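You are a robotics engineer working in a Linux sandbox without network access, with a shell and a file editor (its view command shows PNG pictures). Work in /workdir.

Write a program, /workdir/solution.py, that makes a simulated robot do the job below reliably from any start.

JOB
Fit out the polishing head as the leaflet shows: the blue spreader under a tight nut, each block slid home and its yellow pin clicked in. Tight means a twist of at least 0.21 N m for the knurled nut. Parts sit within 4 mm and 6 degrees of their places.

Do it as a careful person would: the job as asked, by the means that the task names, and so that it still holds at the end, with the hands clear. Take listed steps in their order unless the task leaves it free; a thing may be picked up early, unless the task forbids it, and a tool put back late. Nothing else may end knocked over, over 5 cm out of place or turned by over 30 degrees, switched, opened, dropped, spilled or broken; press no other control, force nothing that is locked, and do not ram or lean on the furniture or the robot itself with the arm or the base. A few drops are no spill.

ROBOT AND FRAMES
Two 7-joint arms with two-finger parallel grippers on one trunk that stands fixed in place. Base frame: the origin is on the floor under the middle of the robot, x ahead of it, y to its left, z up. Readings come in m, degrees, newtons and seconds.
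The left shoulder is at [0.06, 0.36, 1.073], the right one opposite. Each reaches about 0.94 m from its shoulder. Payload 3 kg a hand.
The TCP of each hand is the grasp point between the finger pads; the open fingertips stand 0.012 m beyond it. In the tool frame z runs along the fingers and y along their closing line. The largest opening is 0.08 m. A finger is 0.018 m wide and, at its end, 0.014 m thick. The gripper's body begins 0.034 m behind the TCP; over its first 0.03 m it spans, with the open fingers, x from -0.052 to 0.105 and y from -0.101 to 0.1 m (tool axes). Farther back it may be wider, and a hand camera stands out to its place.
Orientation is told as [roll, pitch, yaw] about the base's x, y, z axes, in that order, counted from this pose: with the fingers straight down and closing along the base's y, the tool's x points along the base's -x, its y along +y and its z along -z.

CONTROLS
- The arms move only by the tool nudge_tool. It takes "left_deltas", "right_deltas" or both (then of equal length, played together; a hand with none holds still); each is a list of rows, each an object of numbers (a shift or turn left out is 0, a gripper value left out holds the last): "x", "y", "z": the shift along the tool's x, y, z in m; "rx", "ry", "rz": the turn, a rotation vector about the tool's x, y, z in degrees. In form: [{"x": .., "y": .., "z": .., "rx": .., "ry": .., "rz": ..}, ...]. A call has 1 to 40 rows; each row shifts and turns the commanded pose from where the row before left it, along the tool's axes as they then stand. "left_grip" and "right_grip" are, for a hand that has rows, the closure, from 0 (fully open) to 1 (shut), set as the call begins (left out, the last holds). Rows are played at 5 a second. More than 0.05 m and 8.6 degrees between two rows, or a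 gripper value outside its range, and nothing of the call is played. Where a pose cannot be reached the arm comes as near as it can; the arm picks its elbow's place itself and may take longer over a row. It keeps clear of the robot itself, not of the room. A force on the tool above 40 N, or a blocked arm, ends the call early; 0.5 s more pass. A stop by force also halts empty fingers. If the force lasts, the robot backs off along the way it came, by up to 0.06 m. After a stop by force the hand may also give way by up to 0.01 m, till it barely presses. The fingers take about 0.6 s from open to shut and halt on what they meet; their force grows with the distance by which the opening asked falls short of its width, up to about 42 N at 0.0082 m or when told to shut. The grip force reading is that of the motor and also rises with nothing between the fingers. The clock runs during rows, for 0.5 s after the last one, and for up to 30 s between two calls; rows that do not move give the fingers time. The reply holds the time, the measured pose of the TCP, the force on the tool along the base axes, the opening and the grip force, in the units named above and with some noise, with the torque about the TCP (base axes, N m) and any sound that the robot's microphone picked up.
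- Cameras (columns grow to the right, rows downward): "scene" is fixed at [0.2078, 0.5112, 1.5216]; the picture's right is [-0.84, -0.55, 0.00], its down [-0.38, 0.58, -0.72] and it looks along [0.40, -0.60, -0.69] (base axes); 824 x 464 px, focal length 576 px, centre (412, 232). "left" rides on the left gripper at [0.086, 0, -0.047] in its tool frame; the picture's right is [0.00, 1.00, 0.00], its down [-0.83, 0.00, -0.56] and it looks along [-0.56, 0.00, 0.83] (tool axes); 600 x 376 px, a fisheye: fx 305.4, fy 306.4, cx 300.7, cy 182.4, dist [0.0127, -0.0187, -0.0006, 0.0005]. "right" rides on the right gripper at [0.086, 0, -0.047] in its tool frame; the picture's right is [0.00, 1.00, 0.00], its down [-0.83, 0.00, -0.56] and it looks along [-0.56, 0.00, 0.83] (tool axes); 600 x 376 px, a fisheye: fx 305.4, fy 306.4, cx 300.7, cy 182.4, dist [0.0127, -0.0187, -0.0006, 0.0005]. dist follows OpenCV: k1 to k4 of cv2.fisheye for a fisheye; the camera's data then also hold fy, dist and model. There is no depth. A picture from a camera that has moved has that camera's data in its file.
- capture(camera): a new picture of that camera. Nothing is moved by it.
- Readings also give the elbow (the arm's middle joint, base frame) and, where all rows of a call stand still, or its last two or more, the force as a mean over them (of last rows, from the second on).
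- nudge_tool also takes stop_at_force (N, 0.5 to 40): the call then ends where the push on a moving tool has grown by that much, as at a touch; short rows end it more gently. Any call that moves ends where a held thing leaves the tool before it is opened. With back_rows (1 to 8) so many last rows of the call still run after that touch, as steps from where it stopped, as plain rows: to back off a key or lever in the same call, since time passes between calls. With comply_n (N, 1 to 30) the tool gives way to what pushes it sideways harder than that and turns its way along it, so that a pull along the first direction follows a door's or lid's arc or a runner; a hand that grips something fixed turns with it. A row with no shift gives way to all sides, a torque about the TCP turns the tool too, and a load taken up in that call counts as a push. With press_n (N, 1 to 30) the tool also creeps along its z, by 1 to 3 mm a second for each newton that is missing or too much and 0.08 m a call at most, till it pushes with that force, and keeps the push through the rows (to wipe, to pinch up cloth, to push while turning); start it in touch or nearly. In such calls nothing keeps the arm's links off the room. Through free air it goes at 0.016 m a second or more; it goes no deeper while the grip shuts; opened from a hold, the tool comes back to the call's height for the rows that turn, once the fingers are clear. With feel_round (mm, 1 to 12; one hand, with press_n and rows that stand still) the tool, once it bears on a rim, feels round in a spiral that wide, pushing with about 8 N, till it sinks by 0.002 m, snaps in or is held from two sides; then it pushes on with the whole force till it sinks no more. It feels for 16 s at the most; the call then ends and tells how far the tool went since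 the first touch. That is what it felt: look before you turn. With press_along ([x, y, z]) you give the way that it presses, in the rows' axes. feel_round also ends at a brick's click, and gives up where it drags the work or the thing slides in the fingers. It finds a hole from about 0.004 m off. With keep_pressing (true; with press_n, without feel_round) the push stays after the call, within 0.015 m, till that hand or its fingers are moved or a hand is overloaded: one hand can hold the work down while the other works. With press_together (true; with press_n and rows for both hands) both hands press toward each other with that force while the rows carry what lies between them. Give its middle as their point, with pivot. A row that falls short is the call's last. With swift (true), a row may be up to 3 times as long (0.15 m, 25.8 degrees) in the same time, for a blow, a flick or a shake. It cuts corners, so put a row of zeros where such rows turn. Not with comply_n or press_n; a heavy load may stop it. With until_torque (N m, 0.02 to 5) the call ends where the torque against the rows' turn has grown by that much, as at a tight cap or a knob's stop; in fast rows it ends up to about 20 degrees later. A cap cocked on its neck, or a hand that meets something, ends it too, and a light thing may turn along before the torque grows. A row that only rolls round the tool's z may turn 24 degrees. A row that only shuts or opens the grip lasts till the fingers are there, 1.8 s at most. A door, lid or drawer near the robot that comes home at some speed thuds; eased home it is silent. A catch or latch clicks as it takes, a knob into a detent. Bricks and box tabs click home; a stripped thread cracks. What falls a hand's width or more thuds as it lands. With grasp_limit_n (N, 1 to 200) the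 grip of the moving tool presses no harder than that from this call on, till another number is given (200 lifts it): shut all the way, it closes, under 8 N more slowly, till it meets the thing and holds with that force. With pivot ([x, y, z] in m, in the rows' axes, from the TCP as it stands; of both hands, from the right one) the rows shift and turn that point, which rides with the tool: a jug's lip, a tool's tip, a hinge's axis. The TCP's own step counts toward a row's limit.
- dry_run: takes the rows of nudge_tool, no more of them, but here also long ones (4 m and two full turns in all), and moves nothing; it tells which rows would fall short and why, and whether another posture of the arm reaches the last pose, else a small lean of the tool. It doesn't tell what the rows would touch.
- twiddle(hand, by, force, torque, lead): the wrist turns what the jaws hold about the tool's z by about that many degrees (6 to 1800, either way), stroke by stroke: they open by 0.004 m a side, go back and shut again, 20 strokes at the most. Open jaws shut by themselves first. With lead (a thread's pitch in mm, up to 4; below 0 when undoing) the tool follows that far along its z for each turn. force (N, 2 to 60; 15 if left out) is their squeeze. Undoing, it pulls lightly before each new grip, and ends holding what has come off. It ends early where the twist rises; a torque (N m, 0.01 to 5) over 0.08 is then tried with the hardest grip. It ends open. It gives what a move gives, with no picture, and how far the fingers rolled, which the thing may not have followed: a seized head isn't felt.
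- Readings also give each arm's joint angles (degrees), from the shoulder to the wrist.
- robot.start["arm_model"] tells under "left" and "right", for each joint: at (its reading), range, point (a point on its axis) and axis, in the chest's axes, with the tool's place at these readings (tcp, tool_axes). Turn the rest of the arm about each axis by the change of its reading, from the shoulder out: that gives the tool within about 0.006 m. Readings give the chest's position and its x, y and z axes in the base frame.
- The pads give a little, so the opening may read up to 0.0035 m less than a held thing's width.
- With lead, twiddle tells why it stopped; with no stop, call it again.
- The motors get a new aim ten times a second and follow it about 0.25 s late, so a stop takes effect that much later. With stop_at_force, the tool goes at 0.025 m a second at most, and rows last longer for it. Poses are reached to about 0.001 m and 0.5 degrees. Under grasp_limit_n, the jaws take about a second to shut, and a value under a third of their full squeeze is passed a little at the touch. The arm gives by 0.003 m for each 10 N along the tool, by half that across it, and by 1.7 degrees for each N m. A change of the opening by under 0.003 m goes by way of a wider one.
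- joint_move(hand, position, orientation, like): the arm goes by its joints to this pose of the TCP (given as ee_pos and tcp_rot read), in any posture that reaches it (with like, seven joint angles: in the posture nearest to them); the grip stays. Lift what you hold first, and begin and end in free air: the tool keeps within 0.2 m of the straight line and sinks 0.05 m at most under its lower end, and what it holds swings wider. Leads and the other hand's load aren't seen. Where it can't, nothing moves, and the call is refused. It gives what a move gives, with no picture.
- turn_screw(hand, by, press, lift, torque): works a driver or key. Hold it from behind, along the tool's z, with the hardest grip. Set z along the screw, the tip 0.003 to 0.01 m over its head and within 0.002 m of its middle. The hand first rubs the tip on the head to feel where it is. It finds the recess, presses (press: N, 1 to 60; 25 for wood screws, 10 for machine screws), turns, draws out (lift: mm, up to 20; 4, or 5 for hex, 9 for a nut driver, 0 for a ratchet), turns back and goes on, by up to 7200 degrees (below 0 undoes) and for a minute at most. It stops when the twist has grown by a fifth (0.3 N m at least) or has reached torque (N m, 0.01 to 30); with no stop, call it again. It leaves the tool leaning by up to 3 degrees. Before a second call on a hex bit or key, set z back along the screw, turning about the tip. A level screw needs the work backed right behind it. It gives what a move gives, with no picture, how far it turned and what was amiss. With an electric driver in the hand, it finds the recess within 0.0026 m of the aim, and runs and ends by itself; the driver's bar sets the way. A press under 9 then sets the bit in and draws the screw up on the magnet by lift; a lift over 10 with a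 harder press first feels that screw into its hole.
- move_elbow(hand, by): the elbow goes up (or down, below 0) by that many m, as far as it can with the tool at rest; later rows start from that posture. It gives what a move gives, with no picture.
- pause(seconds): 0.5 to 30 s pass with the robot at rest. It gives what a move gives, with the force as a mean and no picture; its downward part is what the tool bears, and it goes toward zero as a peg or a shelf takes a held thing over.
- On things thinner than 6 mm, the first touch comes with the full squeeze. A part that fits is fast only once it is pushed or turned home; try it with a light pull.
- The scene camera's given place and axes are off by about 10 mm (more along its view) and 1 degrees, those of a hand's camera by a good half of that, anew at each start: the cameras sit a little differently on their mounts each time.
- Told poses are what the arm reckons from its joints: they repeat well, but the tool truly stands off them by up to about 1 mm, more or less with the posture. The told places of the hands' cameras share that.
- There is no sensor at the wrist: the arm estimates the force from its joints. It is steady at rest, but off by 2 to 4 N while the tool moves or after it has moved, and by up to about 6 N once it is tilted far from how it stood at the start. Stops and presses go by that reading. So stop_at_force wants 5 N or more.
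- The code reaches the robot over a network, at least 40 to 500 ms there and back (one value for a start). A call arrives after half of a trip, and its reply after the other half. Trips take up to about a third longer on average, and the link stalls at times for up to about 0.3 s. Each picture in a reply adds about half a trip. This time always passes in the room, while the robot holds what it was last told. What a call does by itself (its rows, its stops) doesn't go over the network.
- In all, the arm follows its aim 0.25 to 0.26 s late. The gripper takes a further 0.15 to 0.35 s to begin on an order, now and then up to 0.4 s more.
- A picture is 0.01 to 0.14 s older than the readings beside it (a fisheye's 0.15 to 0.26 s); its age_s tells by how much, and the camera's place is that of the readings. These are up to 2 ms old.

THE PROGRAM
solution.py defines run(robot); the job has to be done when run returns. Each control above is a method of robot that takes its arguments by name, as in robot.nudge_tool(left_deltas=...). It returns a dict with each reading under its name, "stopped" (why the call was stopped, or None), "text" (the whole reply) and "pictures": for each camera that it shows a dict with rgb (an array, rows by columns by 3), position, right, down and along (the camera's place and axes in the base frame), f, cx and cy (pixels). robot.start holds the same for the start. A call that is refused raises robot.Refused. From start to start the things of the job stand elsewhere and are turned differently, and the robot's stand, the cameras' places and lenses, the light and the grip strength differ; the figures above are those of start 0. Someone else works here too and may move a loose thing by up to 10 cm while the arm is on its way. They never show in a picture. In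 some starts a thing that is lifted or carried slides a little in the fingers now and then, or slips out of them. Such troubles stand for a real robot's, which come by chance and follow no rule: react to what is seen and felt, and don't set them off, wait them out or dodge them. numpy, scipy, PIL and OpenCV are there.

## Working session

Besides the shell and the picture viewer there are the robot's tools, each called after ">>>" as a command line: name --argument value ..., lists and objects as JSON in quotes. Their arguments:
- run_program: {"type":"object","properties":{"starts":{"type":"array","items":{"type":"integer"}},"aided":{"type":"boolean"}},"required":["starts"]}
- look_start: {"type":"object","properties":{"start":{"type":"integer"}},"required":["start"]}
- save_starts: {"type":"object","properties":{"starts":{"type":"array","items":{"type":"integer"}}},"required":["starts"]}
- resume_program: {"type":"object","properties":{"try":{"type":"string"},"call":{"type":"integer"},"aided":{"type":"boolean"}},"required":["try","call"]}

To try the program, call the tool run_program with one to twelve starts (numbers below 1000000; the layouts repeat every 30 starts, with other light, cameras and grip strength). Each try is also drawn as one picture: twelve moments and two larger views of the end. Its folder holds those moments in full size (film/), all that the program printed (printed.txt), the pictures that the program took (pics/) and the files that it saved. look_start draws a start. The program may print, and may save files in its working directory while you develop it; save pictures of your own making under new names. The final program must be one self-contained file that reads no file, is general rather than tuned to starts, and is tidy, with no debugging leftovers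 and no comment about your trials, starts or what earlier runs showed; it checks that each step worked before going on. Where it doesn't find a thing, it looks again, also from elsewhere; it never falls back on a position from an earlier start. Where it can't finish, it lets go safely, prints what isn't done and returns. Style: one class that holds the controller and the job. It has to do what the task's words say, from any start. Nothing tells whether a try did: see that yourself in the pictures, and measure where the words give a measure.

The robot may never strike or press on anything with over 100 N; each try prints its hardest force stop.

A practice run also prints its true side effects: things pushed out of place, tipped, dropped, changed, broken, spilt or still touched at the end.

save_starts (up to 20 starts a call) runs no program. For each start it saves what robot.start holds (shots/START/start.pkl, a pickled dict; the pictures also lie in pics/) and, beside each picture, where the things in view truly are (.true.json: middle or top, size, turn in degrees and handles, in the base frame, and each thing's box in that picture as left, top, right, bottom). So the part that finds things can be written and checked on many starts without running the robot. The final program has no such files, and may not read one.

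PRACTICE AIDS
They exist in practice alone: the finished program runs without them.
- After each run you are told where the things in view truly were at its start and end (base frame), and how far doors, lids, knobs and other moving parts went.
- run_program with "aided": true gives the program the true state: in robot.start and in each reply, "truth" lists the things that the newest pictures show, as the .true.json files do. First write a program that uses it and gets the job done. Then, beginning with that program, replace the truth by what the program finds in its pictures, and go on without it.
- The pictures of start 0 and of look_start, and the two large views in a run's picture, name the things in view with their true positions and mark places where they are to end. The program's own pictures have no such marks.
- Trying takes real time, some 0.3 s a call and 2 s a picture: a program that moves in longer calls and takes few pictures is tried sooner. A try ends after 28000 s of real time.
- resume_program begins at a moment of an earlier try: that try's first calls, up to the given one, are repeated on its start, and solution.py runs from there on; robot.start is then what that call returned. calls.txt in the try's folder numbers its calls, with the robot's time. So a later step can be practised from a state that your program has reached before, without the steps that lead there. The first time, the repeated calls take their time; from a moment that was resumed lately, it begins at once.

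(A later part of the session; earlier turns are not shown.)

```bash
cd /workdir/dev; wc -l part1.py part2.py; cat part1.py
```

```text
  639 part1.py
  918 part2.py
 1557 total
"""Fits out the polishing head: spreader, knurled nut, four abrasive blocks, four locking pins.

Lengths are in metres and angles in degrees. A pose of a hand is (TCP, yaw, lean): the tool is
turned by yaw about the vertical and leans about its closing line, the fingers towards the camera.
The place of a part is the middle of its underside; one that lies on its side is tilted towards its
yaw. A step that goes wrong raises RuntimeError.
"""
from collections import Counter
from functools import lru_cache
from itertools import product
from types import SimpleNamespace as Record

import cv2
import numpy as np
from scipy.optimize import least_squares
from scipy.spatial.transform import Rotation

UP = np.array([0.0, 0.0, 1.0])
HANDS = ("right", "left")
SIDE = {"right": 1.0, "left": -1.0}

# The bench and the head. Heights on the head count from the top of its disc.
BENCH_Z = 0.72
DISC_HEIGHT, DISC_RADIUS = 0.044, 0.105
HOLE_ORBIT, HOLE_RADIUS = 0.094, 0.0042
RAIL_INNER, RAIL_OUTER, RAIL_START, RAIL_END, RAIL_TOP = 0.0185, 0.0285, 0.030, 0.066, 0.009
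HUB_HALF, HUB_TOP, STUD_TOP = 0.030, 0.005, 0.022
BLOCK_ENTRY, BLOCK_HOME = 0.098, 0.057
PIN_SHANK = 0.013
LEAFLET_FOOT, LEAFLET_SLOPE = 0.14, 35.0
CARRY_HEIGHT, HOVER = 0.118, 0.05
CAMERA, FINGER_ROW = np.array([0.086, 0.0, -0.047]), 260
NUT_TORQUE, NUT_STROKE, THREAD_PITCH, THREAD_LENGTH = 0.28, 240.0, 0.0015, 0.008


# ---- geometry

def heading(angle):
    """The level unit vector at an angle from the base's x."""
    a = np.radians(angle)
    return np.stack([np.cos(a), np.sin(a), np.zeros_like(a)], -1)


def bearing(vector):
    return float(np.degrees(np.arctan2(vector[1], vector[0])))


def wrap(angle, period=360.0):
    return (angle + period / 2) % period - period / 2


def ramp(value, low, high):
    return np.clip((value - low) / (high - low), 0.0, 1.0)


def turned(yaw=0.0, pitch=0.0, roll=0.0):
    (cy, cp, cr), (sy, sp, sr) = (f(np.radians([yaw, pitch, roll])) for f in (np.cos, np.sin))
    return np.array([[cy * cp, cy * sp * sr - sy * cr, cy * sp * cr + sy * sr],
                     [sy * cp, sy * sp * sr + cy * cr, sy * sp * cr - cy * sr],
                     [-sp, cp * sr, cp * cr]])


def tool_axes(yaw, lean, roll=0.0):
    return turned(yaw, lean, roll) * [-1.0, 1.0, -1.0]


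def flat_distance(a, b):
    return float(np.hypot(a[0] - b[0], a[1] - b[1]))


def ring(radius, z):
    return radius * heading(np.arange(0.0, 360.0, 15.0)) + z * UP


def cylinder(radius, bottom, top):
    return np.r_[ring(radius, bottom), ring(radius, top)]


def rectangle(x, y, z):
    return np.array([[x, y, z], [-x, y, z], [-x, -y, z], [x, -y, z]])


def hole_places(centre, yaw):
    return centre + HOLE_ORBIT * heading(yaw + 90.0 * np.arange(4))


def fingertip_depth(lean):
    """How far the lowest edge of the fingers lies under the TCP."""
    return 0.012 * np.cos(np.radians(lean)) + 0.009 * abs(np.sin(np.radians(lean)))


@lru_cache(maxsize=None)
def hand_points(opening):
    """Points on the fingers, the gripper's body and its cameras in the tool frame, each with a margin."""
    points = []
    for z in np.linspace(0.012, -0.033, 16):
        thickness = np.interp(-z, [0.005, 0.02, 0.034], [0.0145, 0.023, 0.027])
        half = np.interp(-z, [0.005, 0.034], [0.009, 0.0105])
        points += [(x, side * (opening / 2 + y), z, 0.0)
                   for x, y, side in product((-half, 0, half), np.linspace(0, thickness, 4), (-1, 1))]
    body = [(-0.02, -0.034), (0.0, -0.034), (0.02, -0.034), (-0.03, -0.06), (0.03, -0.06)]
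    front = [(0.075, -0.053), (0.086, -0.046), (0.097, -0.040), (0.112, -0.065)]
    back = [(-0.053, -0.042), (-0.042, -0.042), (-0.03, -0.042), (-0.053, -0.065), (-0.053, -0.087)]
    for section, half, count in ((body, 0.1, 17), (front, 0.016, 3), (back, 0.045, 7)):
        points += [(x, y, z, 0.002) for (x, z), y in product(section, np.linspace(-half, half, count))]
    return np.array(points)


def gaps(points, columns):
    """Distances from points to upright columns (x, y, yaw, half length, half width, rounding, top)."""
    x, y, yaw, length, width, rounding, top = columns.T
    dx, dy, above = points[:, :1] - x, points[:, 1:2] - y, points[:, 2:3] - top
    c, s = np.cos(np.radians(yaw)), np.sin(np.radians(yaw))
    u, v = np.abs(dx * c + dy * s) - length + rounding, np.abs(dy * c - dx * s) - width + rounding
    aside = np.hypot(np.maximum(u, 0), np.maximum(v, 0)) + np.minimum(np.maximum(u, v), 0) - rounding
    return np.where((aside > 0) & (above > 0), np.hypot(aside, above), np.maximum(aside, above))


def in_sight(eye, points, columns):
    """Which of the points no column hides from an eye."""
    shares = np.minimum(np.arange(0.003, 0.12, 0.005) / np.linalg.norm(eye - points[0]), 0.9)
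    rays = points[:, None] + shares[None, :, None] * (eye - points)[:, None]
    near = columns[np.hypot(*(columns[:, :2] - points[0, :2]).T) - columns[:, 3] < 0.15]
    return (gaps(rays.reshape(-1, 3), near).min(1, initial=1.0) > -0.0005).reshape(len(points), -1).all(1)


# The loose things. hull: the convex shape that shows the colour. solids: columns as (half length,
# half width, rounding, top). rest: how high it stands over the bench. period: after how much it
# looks the same again. turns: the tool's yaws against the part, with the width between the pads.
# holds: where the fingertips' lowest edge may be, as (shift away from the camera, height).
# leans: those of the tool that suit it. tilts: how it may lie after a fall, and how unlikely that is.
KINDS = {
    "spreader": Record(colour="blue", hull=np.r_[cylinder(0.023, 0.0, 0.003), ring(0.02, 0.009)],
                       solids=[(0.023, 0.023, 0.023, 0.009)], rest=0.0, period=45.0,
                       turns=[(turn, 0.046) for turn in range(0, 360, 45)],
                       holds=[(0.0, 0.0015), (0.006, 0.0015), (-0.006, 0.0015), (0.0, 0.004)],
                       leans=range(0, 31, 5), tilts={0: 0.0, 25: 0.08, 90: 0.08}),
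    "nut": Record(colour="brass", hull=cylinder(0.0148, 0.004, 0.016),
                  solids=[(0.015, 0.015, 0.015, 0.016)], rest=0.0, period=None,
                  turns=[(turn, 0.030) for turn in range(0, 360, 5)],
                  holds=[(0.0, 0.004), (0.0, 0.009), (0.006, 0.004), (-0.004, 0.009)],
                  leans=range(0, 36, 5), tilts={0: 0.0, 35: 0.08, 90: 0.03}),
    "block": Record(colour="brown", hull=np.r_[rectangle(0.021, 0.017, 0.0056), rectangle(0.021, 0.017, 0.034),
                                               rectangle(0.019, 0.015, 0.036)],
                    solids=[(0.028, 0.023, 0.003, 0.0056), (0.021, 0.017, 0.0, 0.035)], rest=0.0, period=180.0,
                    turns=[(0, 0.034), (90, 0.042), (180, 0.034), (270, 0.042)],
                    holds=[(0.0, 0.017), (0.0, 0.021), (0.0, 0.025)],
                    leans=range(0, 36, 5), tilts={0: 0.0, 30: 0.1, 103: 0.08}),
    "pin": Record(colour="yellow", hull=np.r_[ring(0.006, PIN_SHANK), cylinder(0.008, 0.021, 0.036)],
                  solids=[(0.008, 0.008, 0.008, 0.036)], rest=0.009, period=None,
                  turns=[(turn, 0.016) for turn in range(0, 360, 10)],
                  holds=[(0.0, 0.022), (0.003, 0.022), (-0.003, 0.022), (0.0, 0.025)],
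                  leans=range(0, 46, 5), tilts={0: 0.0, 45: 0.06, 90: 0.0, 135: 0.06, 180: 0.04}),
    "rack": Record(colour="tan", hull=np.r_[rectangle(0.085, 0.022, 0), rectangle(0.085, 0.022, 0.022)],
                   solids=[(0.085, 0.022, 0.0, 0.022)], rest=0.0, period=180.0),
}
# The convex pieces of a thing that is not drawn well by its hull, and whether they show its colour.
PIECES = {"pin": [(cylinder(0.004, 0.0, PIN_SHANK), False), (cylinder(0.006, PIN_SHANK, 0.02), True),
                  (cylinder(0.008, 0.02, 0.036), True)]}
COUNTS = {"spreader": 1, "nut": 1, "block": 4, "pin": 4}
LOOKALIKES = {"nut": ("pin", "rack"), "pin": ("nut",)}


def part(name, place, yaw=0.0, tilt=0.0, spin=0.0, **more):
    """A thing that is spun about its own axis, then tilted towards its yaw."""
    return Record(name=name, place=place, yaw=yaw, tilt=tilt, spin=spin, **more)


def stopover(thing, place, yaw):
    """A seat on which a thing is set down on its way."""
    return part(thing.name, place, yaw, thing.tilt, thing.spin, entry=[place], leans=None, final=False)


def lacking(things):
    """How many parts of each kind the job needs besides the given ones."""
    return Counter(COUNTS) - Counter(thing.name for thing in things)


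def is_same(thing, other):
    return thing.name == other.name and flat_distance(thing.place, other.place) < 0.012


def is_on(thing, seat):
    """Whether a thing stands on a seat, though it may not be all the way down."""
    offset = thing.place - seat.place
    return not thing.tilt and np.hypot(*offset[:2]) < 0.003 and abs(offset[2]) < 0.01


def righted(thing):
    """The tilt at which to set a thing down: flat if it is a fallen pin, else as near upright as a hand gets it."""
    return 90 if thing.name == "pin" and 0 < thing.tilt < 180 else max(0, thing.tilt - 65)


def at_rest(seat):
    """The thing that has been let go at a seat on the bench, once it has come to rest."""
    tilt = 90 if seat.name == "pin" and 0 < seat.tilt < 180 else seat.tilt * (seat.tilt > 65)
    return part(seat.name, seat.place, seat.yaw, tilt, seat.spin * bool(tilt))


def attitude(thing):
    return turned(thing.yaw, thing.tilt) @ turned(thing.spin)


def hull_of(thing):
    return thing.place + KINDS[thing.name].hull @ attitude(thing).T


def middle_of(thing):
    return hull_of(thing).mean(0)


def extent_of(thing):
    """The lowest and the highest corner of the box around a thing, against its place and yaw."""
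    corners = [rectangle(length, width, z) for length, width, _, top in KINDS[thing.name].solids for z in (0.0, top)]
    corners = np.concatenate(corners) @ attitude(changed(thing, yaw=0.0)).T
    return corners.min(0), corners.max(0)


def columns_of(thing):
    """The room that a thing takes up."""
    if thing.tilt:
        low, high = extent_of(thing)
        middle = thing.place + turned(thing.yaw) @ (low + high) / 2
        return [(*middle[:2], thing.yaw, *(high - low)[:2] / 2, 0.0, thing.place[2] + high[2])]
    return [(*thing.place[:2], thing.yaw, *solid[:3], thing.place[2] + solid[3]) for solid in KINDS[thing.name].solids]


def grasps(thing, seat):
    """The ways of holding a thing: the tool's lean and the TCP's place against the thing when it is upright.

    With a sweep, the fingers come down wide open beside the thing and draw it to the TCP as they shut.
    A tilted thing is held across its axis, the tool turned its way or the other way, or else by its ends.
    """
    def grasp(lean, offset, width, cost, turn=None, way=0, sweep=0):
        return Record(lean=lean, offset=tuple(offset), width=width, turn=turn, way=way,
                      sweep=sweep * (0.036 - width / 2), cost=cost + 25 * abs(sweep))

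    kind = KINDS[thing.name]
    radius, _, _, length = kind.solids[-1]
    widths = sorted({width for _, width in kind.turns})
    slides = thing.name != "block" and middle_of(thing)[2] < BENCH_Z + 0.02
    sweeps = [0, 1, -1] if slides and not seat.final else [0]
    if not thing.tilt:
        for lean, (rank, (shift, height)), width, sweep in product(seat.leans or kind.leans, enumerate(kind.holds),
                                                                   widths, sweeps):
            if not (seat.leans and shift):
                yield grasp(lean, (shift, 0.0, height + fingertip_depth(lean)), width,
                            abs(lean) + 8 * min(rank, 2) + 10 * (width != widths[0]), sweep=sweep)
        return
    heights = (0.012, 0.0145) if thing.tilt == 180 else (0.0, 0.005, 0.008)
    for lean, way, above, sweep in product(range(-25, 51, 5), (1, -1), heights, sweeps):
        cost, last_lean = 0.008 * lean ** 2 + 400 * above, lean - way * (thing.tilt - seat.tilt)
        if -60 <= last_lean <= 65:
            yield grasp(lean - way * thing.tilt, above * UP @ turned(pitch=way * thing.tilt) + 0.8 * length * UP,
                        widths[bool(thing.spin)], cost + 0.008 * last_lean ** 2, 90 - 90 * way, way, sweep)
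        if thing.tilt == seat.tilt == 90:
            offset = (sweep * radius / 2, -way * length / 2, above)
            yield grasp(lean, offset, length, cost + 20 + 10 * abs(sweep), 90 * way)


def holding(grasp, spot, yaw, sweep=0.0):
    """The pose in which a grasp holds a part that is at a spot."""
    tilt = grasp.way * spot.tilt
    return spot.place + turned(yaw, tilt) @ np.add(grasp.offset, [0, sweep, 0]), yaw, grasp.lean + tilt


def eye_of(pose):
    return pose[0] + tool_axes(*pose[1:]) @ CAMERA


def raised(pose, height):
    return pose[0] + height * UP, pose[1], pose[2]


def changed(record, **fields):
    return Record(**{**vars(record), **fields})


# ---- pictures

def project(view, points):
    """The pixels of points in the base frame."""
    q = (np.asarray(points, float) - view.origin) @ view.axes
    r = np.hypot(q[..., 0], q[..., 1]) + 1e-12
    if view.dist is None:
        radius = r / np.maximum(q[..., 2], 1e-6)
    else:
        theta = np.arctan2(r, q[..., 2])
        radius = theta * np.polyval([*view.dist[::-1], 1.0], theta * theta)
    return view.centre + view.focal * q[..., :2] * (radius / r)[..., None]


def cast(view, pixels, z):
    """Where the rays through pixels meet the level z."""
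    q = (np.asarray(pixels, float) - view.centre) / view.focal
    radius = np.hypot(q[..., 0], q[..., 1]) + 1e-12
    theta = np.arctan(radius)
    if view.dist is not None:
        for _ in range(8):
            theta = radius / np.polyval([*view.dist[::-1], 1.0], theta * theta)
    ray = np.concatenate([q * (np.sin(theta) / radius)[..., None], np.cos(theta)[..., None]], -1) @ view.axes.T
    return view.origin + ray * (z - view.origin[2]) / np.minimum(ray[..., 2:], -1e-6)


def sample(image, pixels):
    """The image's values at an array (rows by columns by 2) of pixels."""
    pixels = pixels.astype(np.float32)
    return cv2.remap(image, pixels[..., 0], pixels[..., 1], cv2.INTER_LINEAR, borderMode=cv2.BORDER_REPLICATE)


def in_frame(view, pixels, border=2):
    rows, columns = view.rgb.shape[:2]
    u, v = pixels[..., 0], pixels[..., 1]
    return (u >= border) & (u <= columns - 1 - border) & (v >= border) & (v <= rows - 1 - border)


def remounted(view, mount):
    """The view with its camera shifted and turned on its mount."""
    return changed(view, origin=view.told_origin + view.told_axes @ mount[:3],
                   axes=view.told_axes @ Rotation.from_rotvec(mount[3:]).as_matrix())


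def pixel_size(view, point):
    return np.linalg.norm(point - view.origin) / view.focal[0]


def log_colours(rgb):
    """For each pixel: red against green, green against blue, and brightness, as logarithms."""
    level = np.log(cv2.GaussianBlur(rgb.astype(np.float32), (0, 0), 0.8) + 6)
< truncated lines 334-368 >
...ys, z, yaws):
    """How well the pattern of the eight rails fits at each yaw and each place of a level grid."""
    cell = xs[1] - xs[0]
    half = int(0.072 / cell)
    pixels = project(view, level_grid(xs, ys, z))
    seen = in_frame(view, pixels).astype(np.uint8)
    red = sample(np.log(view.rgb[..., 0].astype(np.float32) + 8), pixels)
    red = np.minimum(red - cv2.GaussianBlur(red, (0, 0), 0.015 / cell), 0.3) * seen
    ticks = np.arange(-half, half + 1) * cell
    whole = cv2.erode(seen, np.ones((half, half), np.uint8))
    scores = []
    for yaw in yaws:
        local = np.abs(level_grid(ticks, ticks, 0.0) @ turned(yaw))[..., :2]
        far, near = local.max(-1), local.min(-1)
        rails = (far > RAIL_START) & (far < RAIL_END) & (near > RAIL_INNER) & (near < RAIL_OUTER)
        pattern = -cv2.GaussianBlur(rails.astype(np.float32), (0, 0), 0.003 / cell)
        scores.append(np.pad(cv2.matchTemplate(red, pattern, cv2.TM_CCOEFF_NORMED), half) * whole)
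    return np.array(scores)


def find_hole(view, guess, radius, reach):
    """The middle of a dark round hole in a level face within reach of a guess, or None."""
    cell = 0.0004
    ticks = np.arange(-int((reach + 2 * radius) / cell), int((reach + 2 * radius) / cell) + 1) * cell
    patch = np.log(8 + sample(view.grey, project(view, level_grid(guess[0] + ticks, guess[1] + ticks, guess[2]))))
    span = int(1.5 * radius / cell)
    offsets = np.arange(-span, span + 1) * cell
    r = np.hypot(offsets[:, None], offsets[None, :])
    inside, ring = (r < 0.85 * radius), (r > 1.15 * radius) & (r < 1.5 * radius)
    response = cv2.filter2D(patch, -1, (ring / ring.sum() - inside / inside.sum()).astype(np.float32))
    response[np.hypot(ticks[:, None], ticks[None, :]) > reach] = -np.inf
    i, j = np.unravel_index(np.argmax(response), response.shape)
    middle = np.array([guess[0] + ticks[i], guess[1] + ticks[j], guess[2]])
    spokes = heading(np.arange(0.0, 360.0, 10.0))
    steps = np.linspace(0.5 * radius, 1.5 * radius, 41)
    for _ in range(2):
        pixels = project(view, middle + spokes[:, None] * steps[None, :, None])
        slope = np.gradient(cv2.GaussianBlur(sample(view.grey, pixels), (9, 1), 2), axis=1)
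        weight = np.maximum(slope - 0.5 * slope.max(1, keepdims=True), 0) + 1e-12
        edge = (weight * steps).sum(1) / weight.sum(1)
        usable = in_frame(view, pixels[:, -1]) & (slope.max(1) > 0.25 * np.median(slope.max(1)))
        design = np.c_[spokes[:, :2], np.ones(len(spokes))]
        for limit in (0.25, 0.12, 0.12):
            if usable.sum() < 24:
                return None
            fit = np.linalg.lstsq(design[usable], edge[usable], rcond=None)[0]
            usable &= np.abs(design @ fit - edge) < limit * radius
        middle[:2] += fit[:2]
    clear = response[i, j] > 0.15 and usable.sum() >= 26 and abs(fit[2] / radius - 1) < 0.2
    return middle if clear else None


def outline(view, hull, place, axes, count=72):
    """Points of a convex part along its outline in a picture; their pixels and normals; which are in sight."""
    pixels = project(view, place + hull @ axes.T)
    order = cv2.convexHull(pixels.astype(np.float32), returnPoints=False)[:, 0]
    order = np.r_[order, order[0]]
    sides = np.diff(pixels[order], axis=0)
    run = np.r_[0, np.cumsum(np.hypot(*sides.T) + 1e-9)]
    along = (np.arange(count) + 0.5) * run[-1] / count
    points = np.stack([np.interp(along, run, column) for column in hull[order].T], -1)
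    normals = sides[np.searchsorted(run, along) - 1] @ np.array([[0, -1], [1, 0]])
    spots = place + points @ axes.T
    return (points, project(view, spots), normals / (np.hypot(*normals.T)[:, None] + 1e-9),
            in_sight(view.origin, spots, view.blockers))


def likeness(view, kind, place, axes):
    """From 0 to 1, how well the part's colour fills its outline and ends there, as far as it is in sight."""
    _, pixels, normals, shown = outline(view, kind.hull, place, axes)
    if not shown.any():
        return 0.0
    margin = max(2.0, 0.002 / pixel_size(view, place))
    middle = pixels[shown].mean(0)
    probes = np.array([pixels + margin * normals, pixels - margin * normals, middle + 0.65 * (pixels - middle)])
    outside, inside, core = (sample(view.masks[kind.colour], probes) * in_frame(view, probes[0]))[:, shown]
    return float(np.mean(inside * (1 - outside)) * (0.5 + 0.5 * core.mean()) * ramp(shown.mean(), 0.1, 0.5))


def colour_edges(view, kind, place, axes, reach):
    """Where the part's colour ends near its outline: points of the part, normals, and the edge's pixels."""
    points, pixels, normals, shown = outline(view, kind.hull, place, axes)
    steps = np.linspace(-1, 1, 41) * max(3.0, reach / pixel_size(view, place))
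    probes = pixels[:, None] + steps[None, :, None] * normals[:, None]
    profile = sample(view.masks[kind.colour], probes) - 0.5
    falls = (profile[:, :-1] > 0) & (profile[:, 1:] <= 0) & in_frame(view, probes[:, 1:])
    found = np.flatnonzero(falls.any(1) & shown)
    at = np.argmin(np.where(falls, np.abs(steps[:-1]), np.inf), axis=1)[found]
    before, after = profile[found, at], profile[found, at + 1]
    offsets = steps[at] + (steps[1] - steps[0]) * before / (before - after)
    return points[found], normals[found], pixels[found] + offsets[:, None] * normals[found]


def overlap(view, thing):
    """From 0 to 1, how well a drawing of a thing covers the patch of its colour, as far as that is in sight."""
    kind, middle = KINDS[thing.name], middle_of(thing)
    cell = np.linalg.norm(np.ptp(kind.hull, axis=0)) / 40 / pixel_size(view, middle)
    corner = project(view, middle) - 24 * cell
    pixels = corner + cell * np.stack(np.meshgrid(np.arange(48), np.arange(48)), -1)
    pieces = [(thing.place + hull @ attitude(thing).T, float(coloured))
              for hull, coloured in PIECES.get(thing.name, [(kind.hull, True)])]
    drawing = np.zeros((192, 192), np.float32)
    for points, colour in sorted(pieces, key=lambda piece: -np.linalg.norm(piece[0].mean(0) - view.origin)):
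        cv2.fillConvexPoly(drawing, cv2.convexHull(np.int32(4 * (project(view, points) - corner) / cell + 2)), colour)
    drawing = cv2.resize(drawing, (48, 48), interpolation=cv2.INTER_AREA)
    seen = sample(view.masks[kind.colour], pixels)
    near = (cv2.dilate(drawing, np.ones((9, 9))) > 0) & in_frame(view, pixels)
    if not near.any():
        return 0.0
    shown = in_sight(view.origin, cast(view, pixels[near], middle[2] + 0.004), view.blockers)
    both, either = (pick(drawing, seen)[near] @ shown for pick in (np.minimum, np.maximum))
    return float(both / max(either, 0.5 * drawing.sum()))


def fit_outline(views, kind, posed, spread):
    """Moves a part until its outline lies on the edge of its colour; posed makes a pose of the shifts."""
    def misfit(x):
        place, axes = posed(x)
        errors = [np.sum((project(view, place + points @ axes.T) - edges) * normals, 1)
                  for view, (points, normals, edges) in zip(views, marks)]
        return np.concatenate([*errors, x / spread])

    shifts = np.zeros(len(spread))
    for reach in (0.008, 0.004, 0.002, 0.0015):
        marks = [colour_edges(view, kind, *posed(shifts), reach) for view in views]
        if sum(len(mark[0]) for mark in marks) >= 12:
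            scale = max(0.7, 0.25 * reach / pixel_size(views[-1], posed(shifts)[0]))
            shifts = least_squares(misfit, shifts, loss="cauchy", f_scale=scale, x_scale=spread, max_nfev=8).x
    return shifts


def star(view, place):
    """How the spreader is turned, from the eight bright points of its star, and how clearly they show."""
    angles = np.arange(0.0, 360.0, 5.0)
    pixels = project(view, place + 0.009 * UP + np.array([0.017, 0.0185, 0.02])[:, None, None] * heading(angles))
    wave = np.mean(np.log(sample(view.grey, pixels) + 8).mean(0) * np.exp(8j * np.radians(angles)))
    return float(np.degrees(np.angle(wave)) / 8 - 5.6), abs(wave)


def exposure(view, thing):
    """The share of a thing's outline that is in sight."""
    _, pixels, _, shown = outline(view, KINDS[thing.name].hull, thing.place, attitude(thing))
    return float(np.mean(shown & in_frame(view, pixels)))


def measure(views, guess, free_height=False):
    """A thing as the views show it near a guess."""
    def shifted(start, x):
        return changed(start, place=start.place + x[:3] * [1, 1, free_height], yaw=start.yaw + x[3] * turns)

    def fitted(start):
        def posed(x):
            return shifted(start, x).place, attitude(shifted(start, x))

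        thing = shifted(start, fit_outline(views, kind, posed, np.array([0.02, 0.02, 0.005, 30.0])))
        return changed(thing, range=np.linalg.norm(thing.place - views[-1].origin),
                       score=min(likeness(view, kind, thing.place, attitude(thing)) for view in views))

    kind = KINDS[guess.name]
    turns = kind.period == 180 or guess.tilt % 180 != 0
    best = fitted(guess)
    if guess.name == "block" and not guess.tilt:
        best = max(best, fitted(changed(best, yaw=best.yaw + 90)), key=lambda thing: thing.score)
    if guess.name == "spreader" and not guess.tilt:
        best.yaw = star(views[-1], best.place)[0]
    return best


def is_gone(view, thing):
    """Whether a view shows the place of a thing from near, clear of the fingers and all else, and empty."""
    return (np.linalg.norm(thing.place - view.origin) < 0.3 and project(view, hull_of(thing))[:, 1].max() < FINGER_ROW
            and exposure(view, thing) > 0.95 and measure([view], thing).score < 0.3)


def blobs(mask):
    """The area and the middle of each solid patch of a mask."""
    solid = cv2.morphologyEx(mask.astype(np.uint8), cv2.MORPH_OPEN, np.ones((7, 7)))
    _, _, stats, centres = cv2.connectedComponentsWithStats(solid)
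    return zip(stats[1:, cv2.CC_STAT_AREA], centres[1:])


def outline_area(view, kind, place):
    return cv2.contourArea(outline(view, kind.hull, place, np.eye(3))[1].astype(np.float32))


def traces(view, name, known, bench):
    """Where a part may lie: the patches of its colour that no known thing accounts for, the likeliest first."""
    kind = KINDS[name]
    mask = (view.masks[kind.colour] > 0.5).astype(np.uint8)
    for patch in cv2.findContours(mask, cv2.RETR_EXTERNAL, cv2.CHAIN_APPROX_SIMPLE)[0]:
        cv2.fillPoly(mask, [cv2.convexHull(patch) if name == "pin" else patch], 1)
    for thing in known:
        if thing.name in (name, *LOOKALIKES.get(name, ())):
            _, pixels, normals, _ = outline(view, KINDS[thing.name].hull, thing.place, attitude(thing))
            cv2.fillConvexPoly(mask, np.round(pixels + 3 * normals).astype(np.int32), 0)
    found = []
    for area, centre in blobs(mask):
        ray = np.array([cast(view, centre, z) for z in bench + np.arange(0.1, 0.0, -0.002)])
        ground = ray[np.argmax(np.r_[gaps(ray[:-1], view.blockers).min(1) < 0, True]), 2]
        spot = cast(view, centre, ground + 0.5 * np.ptp(kind.hull[:, 2]))
        size = area / outline_area(view, kind, spot)
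        if 0.3 < size < 1.8 and np.linalg.norm(spot - view.origin) < 0.45:
            found.append((abs(np.log(size)), spot))
    return [spot for _, spot in sorted(found, key=lambda pair: pair[0])]


def resting_height(thing, columns, bench):
    """Of the heights at which something near would bear a thing, the one nearest to its own."""
    low, _ = extent_of(thing)
    tops = columns[gaps(middle_of(thing)[None] * [1, 1, 0], columns)[0] < -low[1], 6]
    heights = np.r_[bench, tops] - low[2]
    if thing.name == "pin" and not thing.tilt:
        heights = np.r_[heights, tops - PIN_SHANK]
    return heights[np.argmin(np.abs(heights - thing.place[2] - 0.001))]


def locate(views, name, spot, bench):
    """A part that lies anyhow on the first view's line of sight through a spot, as all views show it."""
    def colour(point):
        probes = point + 0.6 * (kind.hull - kind.hull.mean(0))
        return sum(sample(view.masks[kind.colour], project(view, probes[None])).mean() for view in views)

    def centred(yaw, tilt, spin):
        return part(name, middle - middle_of(part(name, np.zeros(3), yaw, tilt, spin)), yaw, tilt, spin)

    def rating(thing):
        return np.mean(sorted(overlap(view, thing) for view in views)[-3:])

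    def drop(thing):
        return thing.place[2] - resting_height(thing, views[0].blockers, bench)

    kind = KINDS[name]
    line = np.array([cast(views[0], project(views[0], spot), z) for z in spot[2] + np.arange(-0.05, 0.05, 0.002)])
    weights = np.array([colour(point) for point in line])
    middle = np.average(line, axis=0, weights=np.maximum(weights - 0.9 * weights.max(), 0) + 1e-9)
    fits = []
    for tilt in kind.tilts:
        for spin in (0.0, 90.0) if name == "block" and tilt else (0.0,):
            first = max((centred(yaw, tilt, spin) for yaw in range(0, 360, 15)), key=rating)
            for start in (first, centred(first.yaw + 180, tilt, spin))[:2 if tilt % 180 else 1]:
                fits.append(measure(views, start, free_height=True))
    best = max(fits, key=lambda fit: rating(fit) - kind.tilts[fit.tilt]
               - np.interp(drop(fit), [-0.05, -0.003, 0.003, 0.006], [1.0, 0.0, 0.0, 0.07]))
    if name == "spreader" and not best.tilt and np.median([star(view, best.place)[1] for view in views]) < 0.012:
        best = changed(best, tilt=180, place=best.place + 0.009 * UP)
    if abs(drop(best)) < 0.005:
        best = measure(views, changed(best, place=best.place - drop(best) * UP))
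    return changed(best, score=rating(best))


def sag(view, thing):
    """How far below its place a view shows a thing that can only have slid straight down."""
    depths = np.arange(-0.003, 0.0141, 0.001)
    scores = np.array([likeness(view, KINDS[thing.name], place, attitude(thing))
                       for place in thing.place - depths[:, None] * UP])
    return float(np.average(depths, weights=np.maximum(scores - 0.85 * scores.max(), 0) + 1e-9))


def detect(view, bench):
    """The things that stand upright on the bench in a view."""
    found = []
    for name, kind in KINDS.items():
        height = kind.hull[:, 2].mean()
        for area, centre in blobs(view.masks[kind.colour] > 0.5):
            place = cast(view, centre, bench + kind.rest + height) - height * UP
            if np.linalg.norm(place - view.origin) > 0.5 or not 0.4 < area / outline_area(view, kind, place) < 1.6:
                continue
            yaws = np.arange(0.0, 180.0, 9.0) if kind.period == 180 else [0.0]
            yaw = max(yaws, key=lambda yaw: likeness(view, kind, place, turned(yaw)))
            thing = measure([view], part(name, place, yaw, pixel=centre))
            if thing.score > (0.5 if name in ("rack", "spreader") else 0.65):
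                found.append(thing)
    return [thing for thing in found if thing.name == "rack" or
            not any(other.score > thing.score and np.hypot(*(other.pixel - thing.pixel)) < 6 for other in found)]
```

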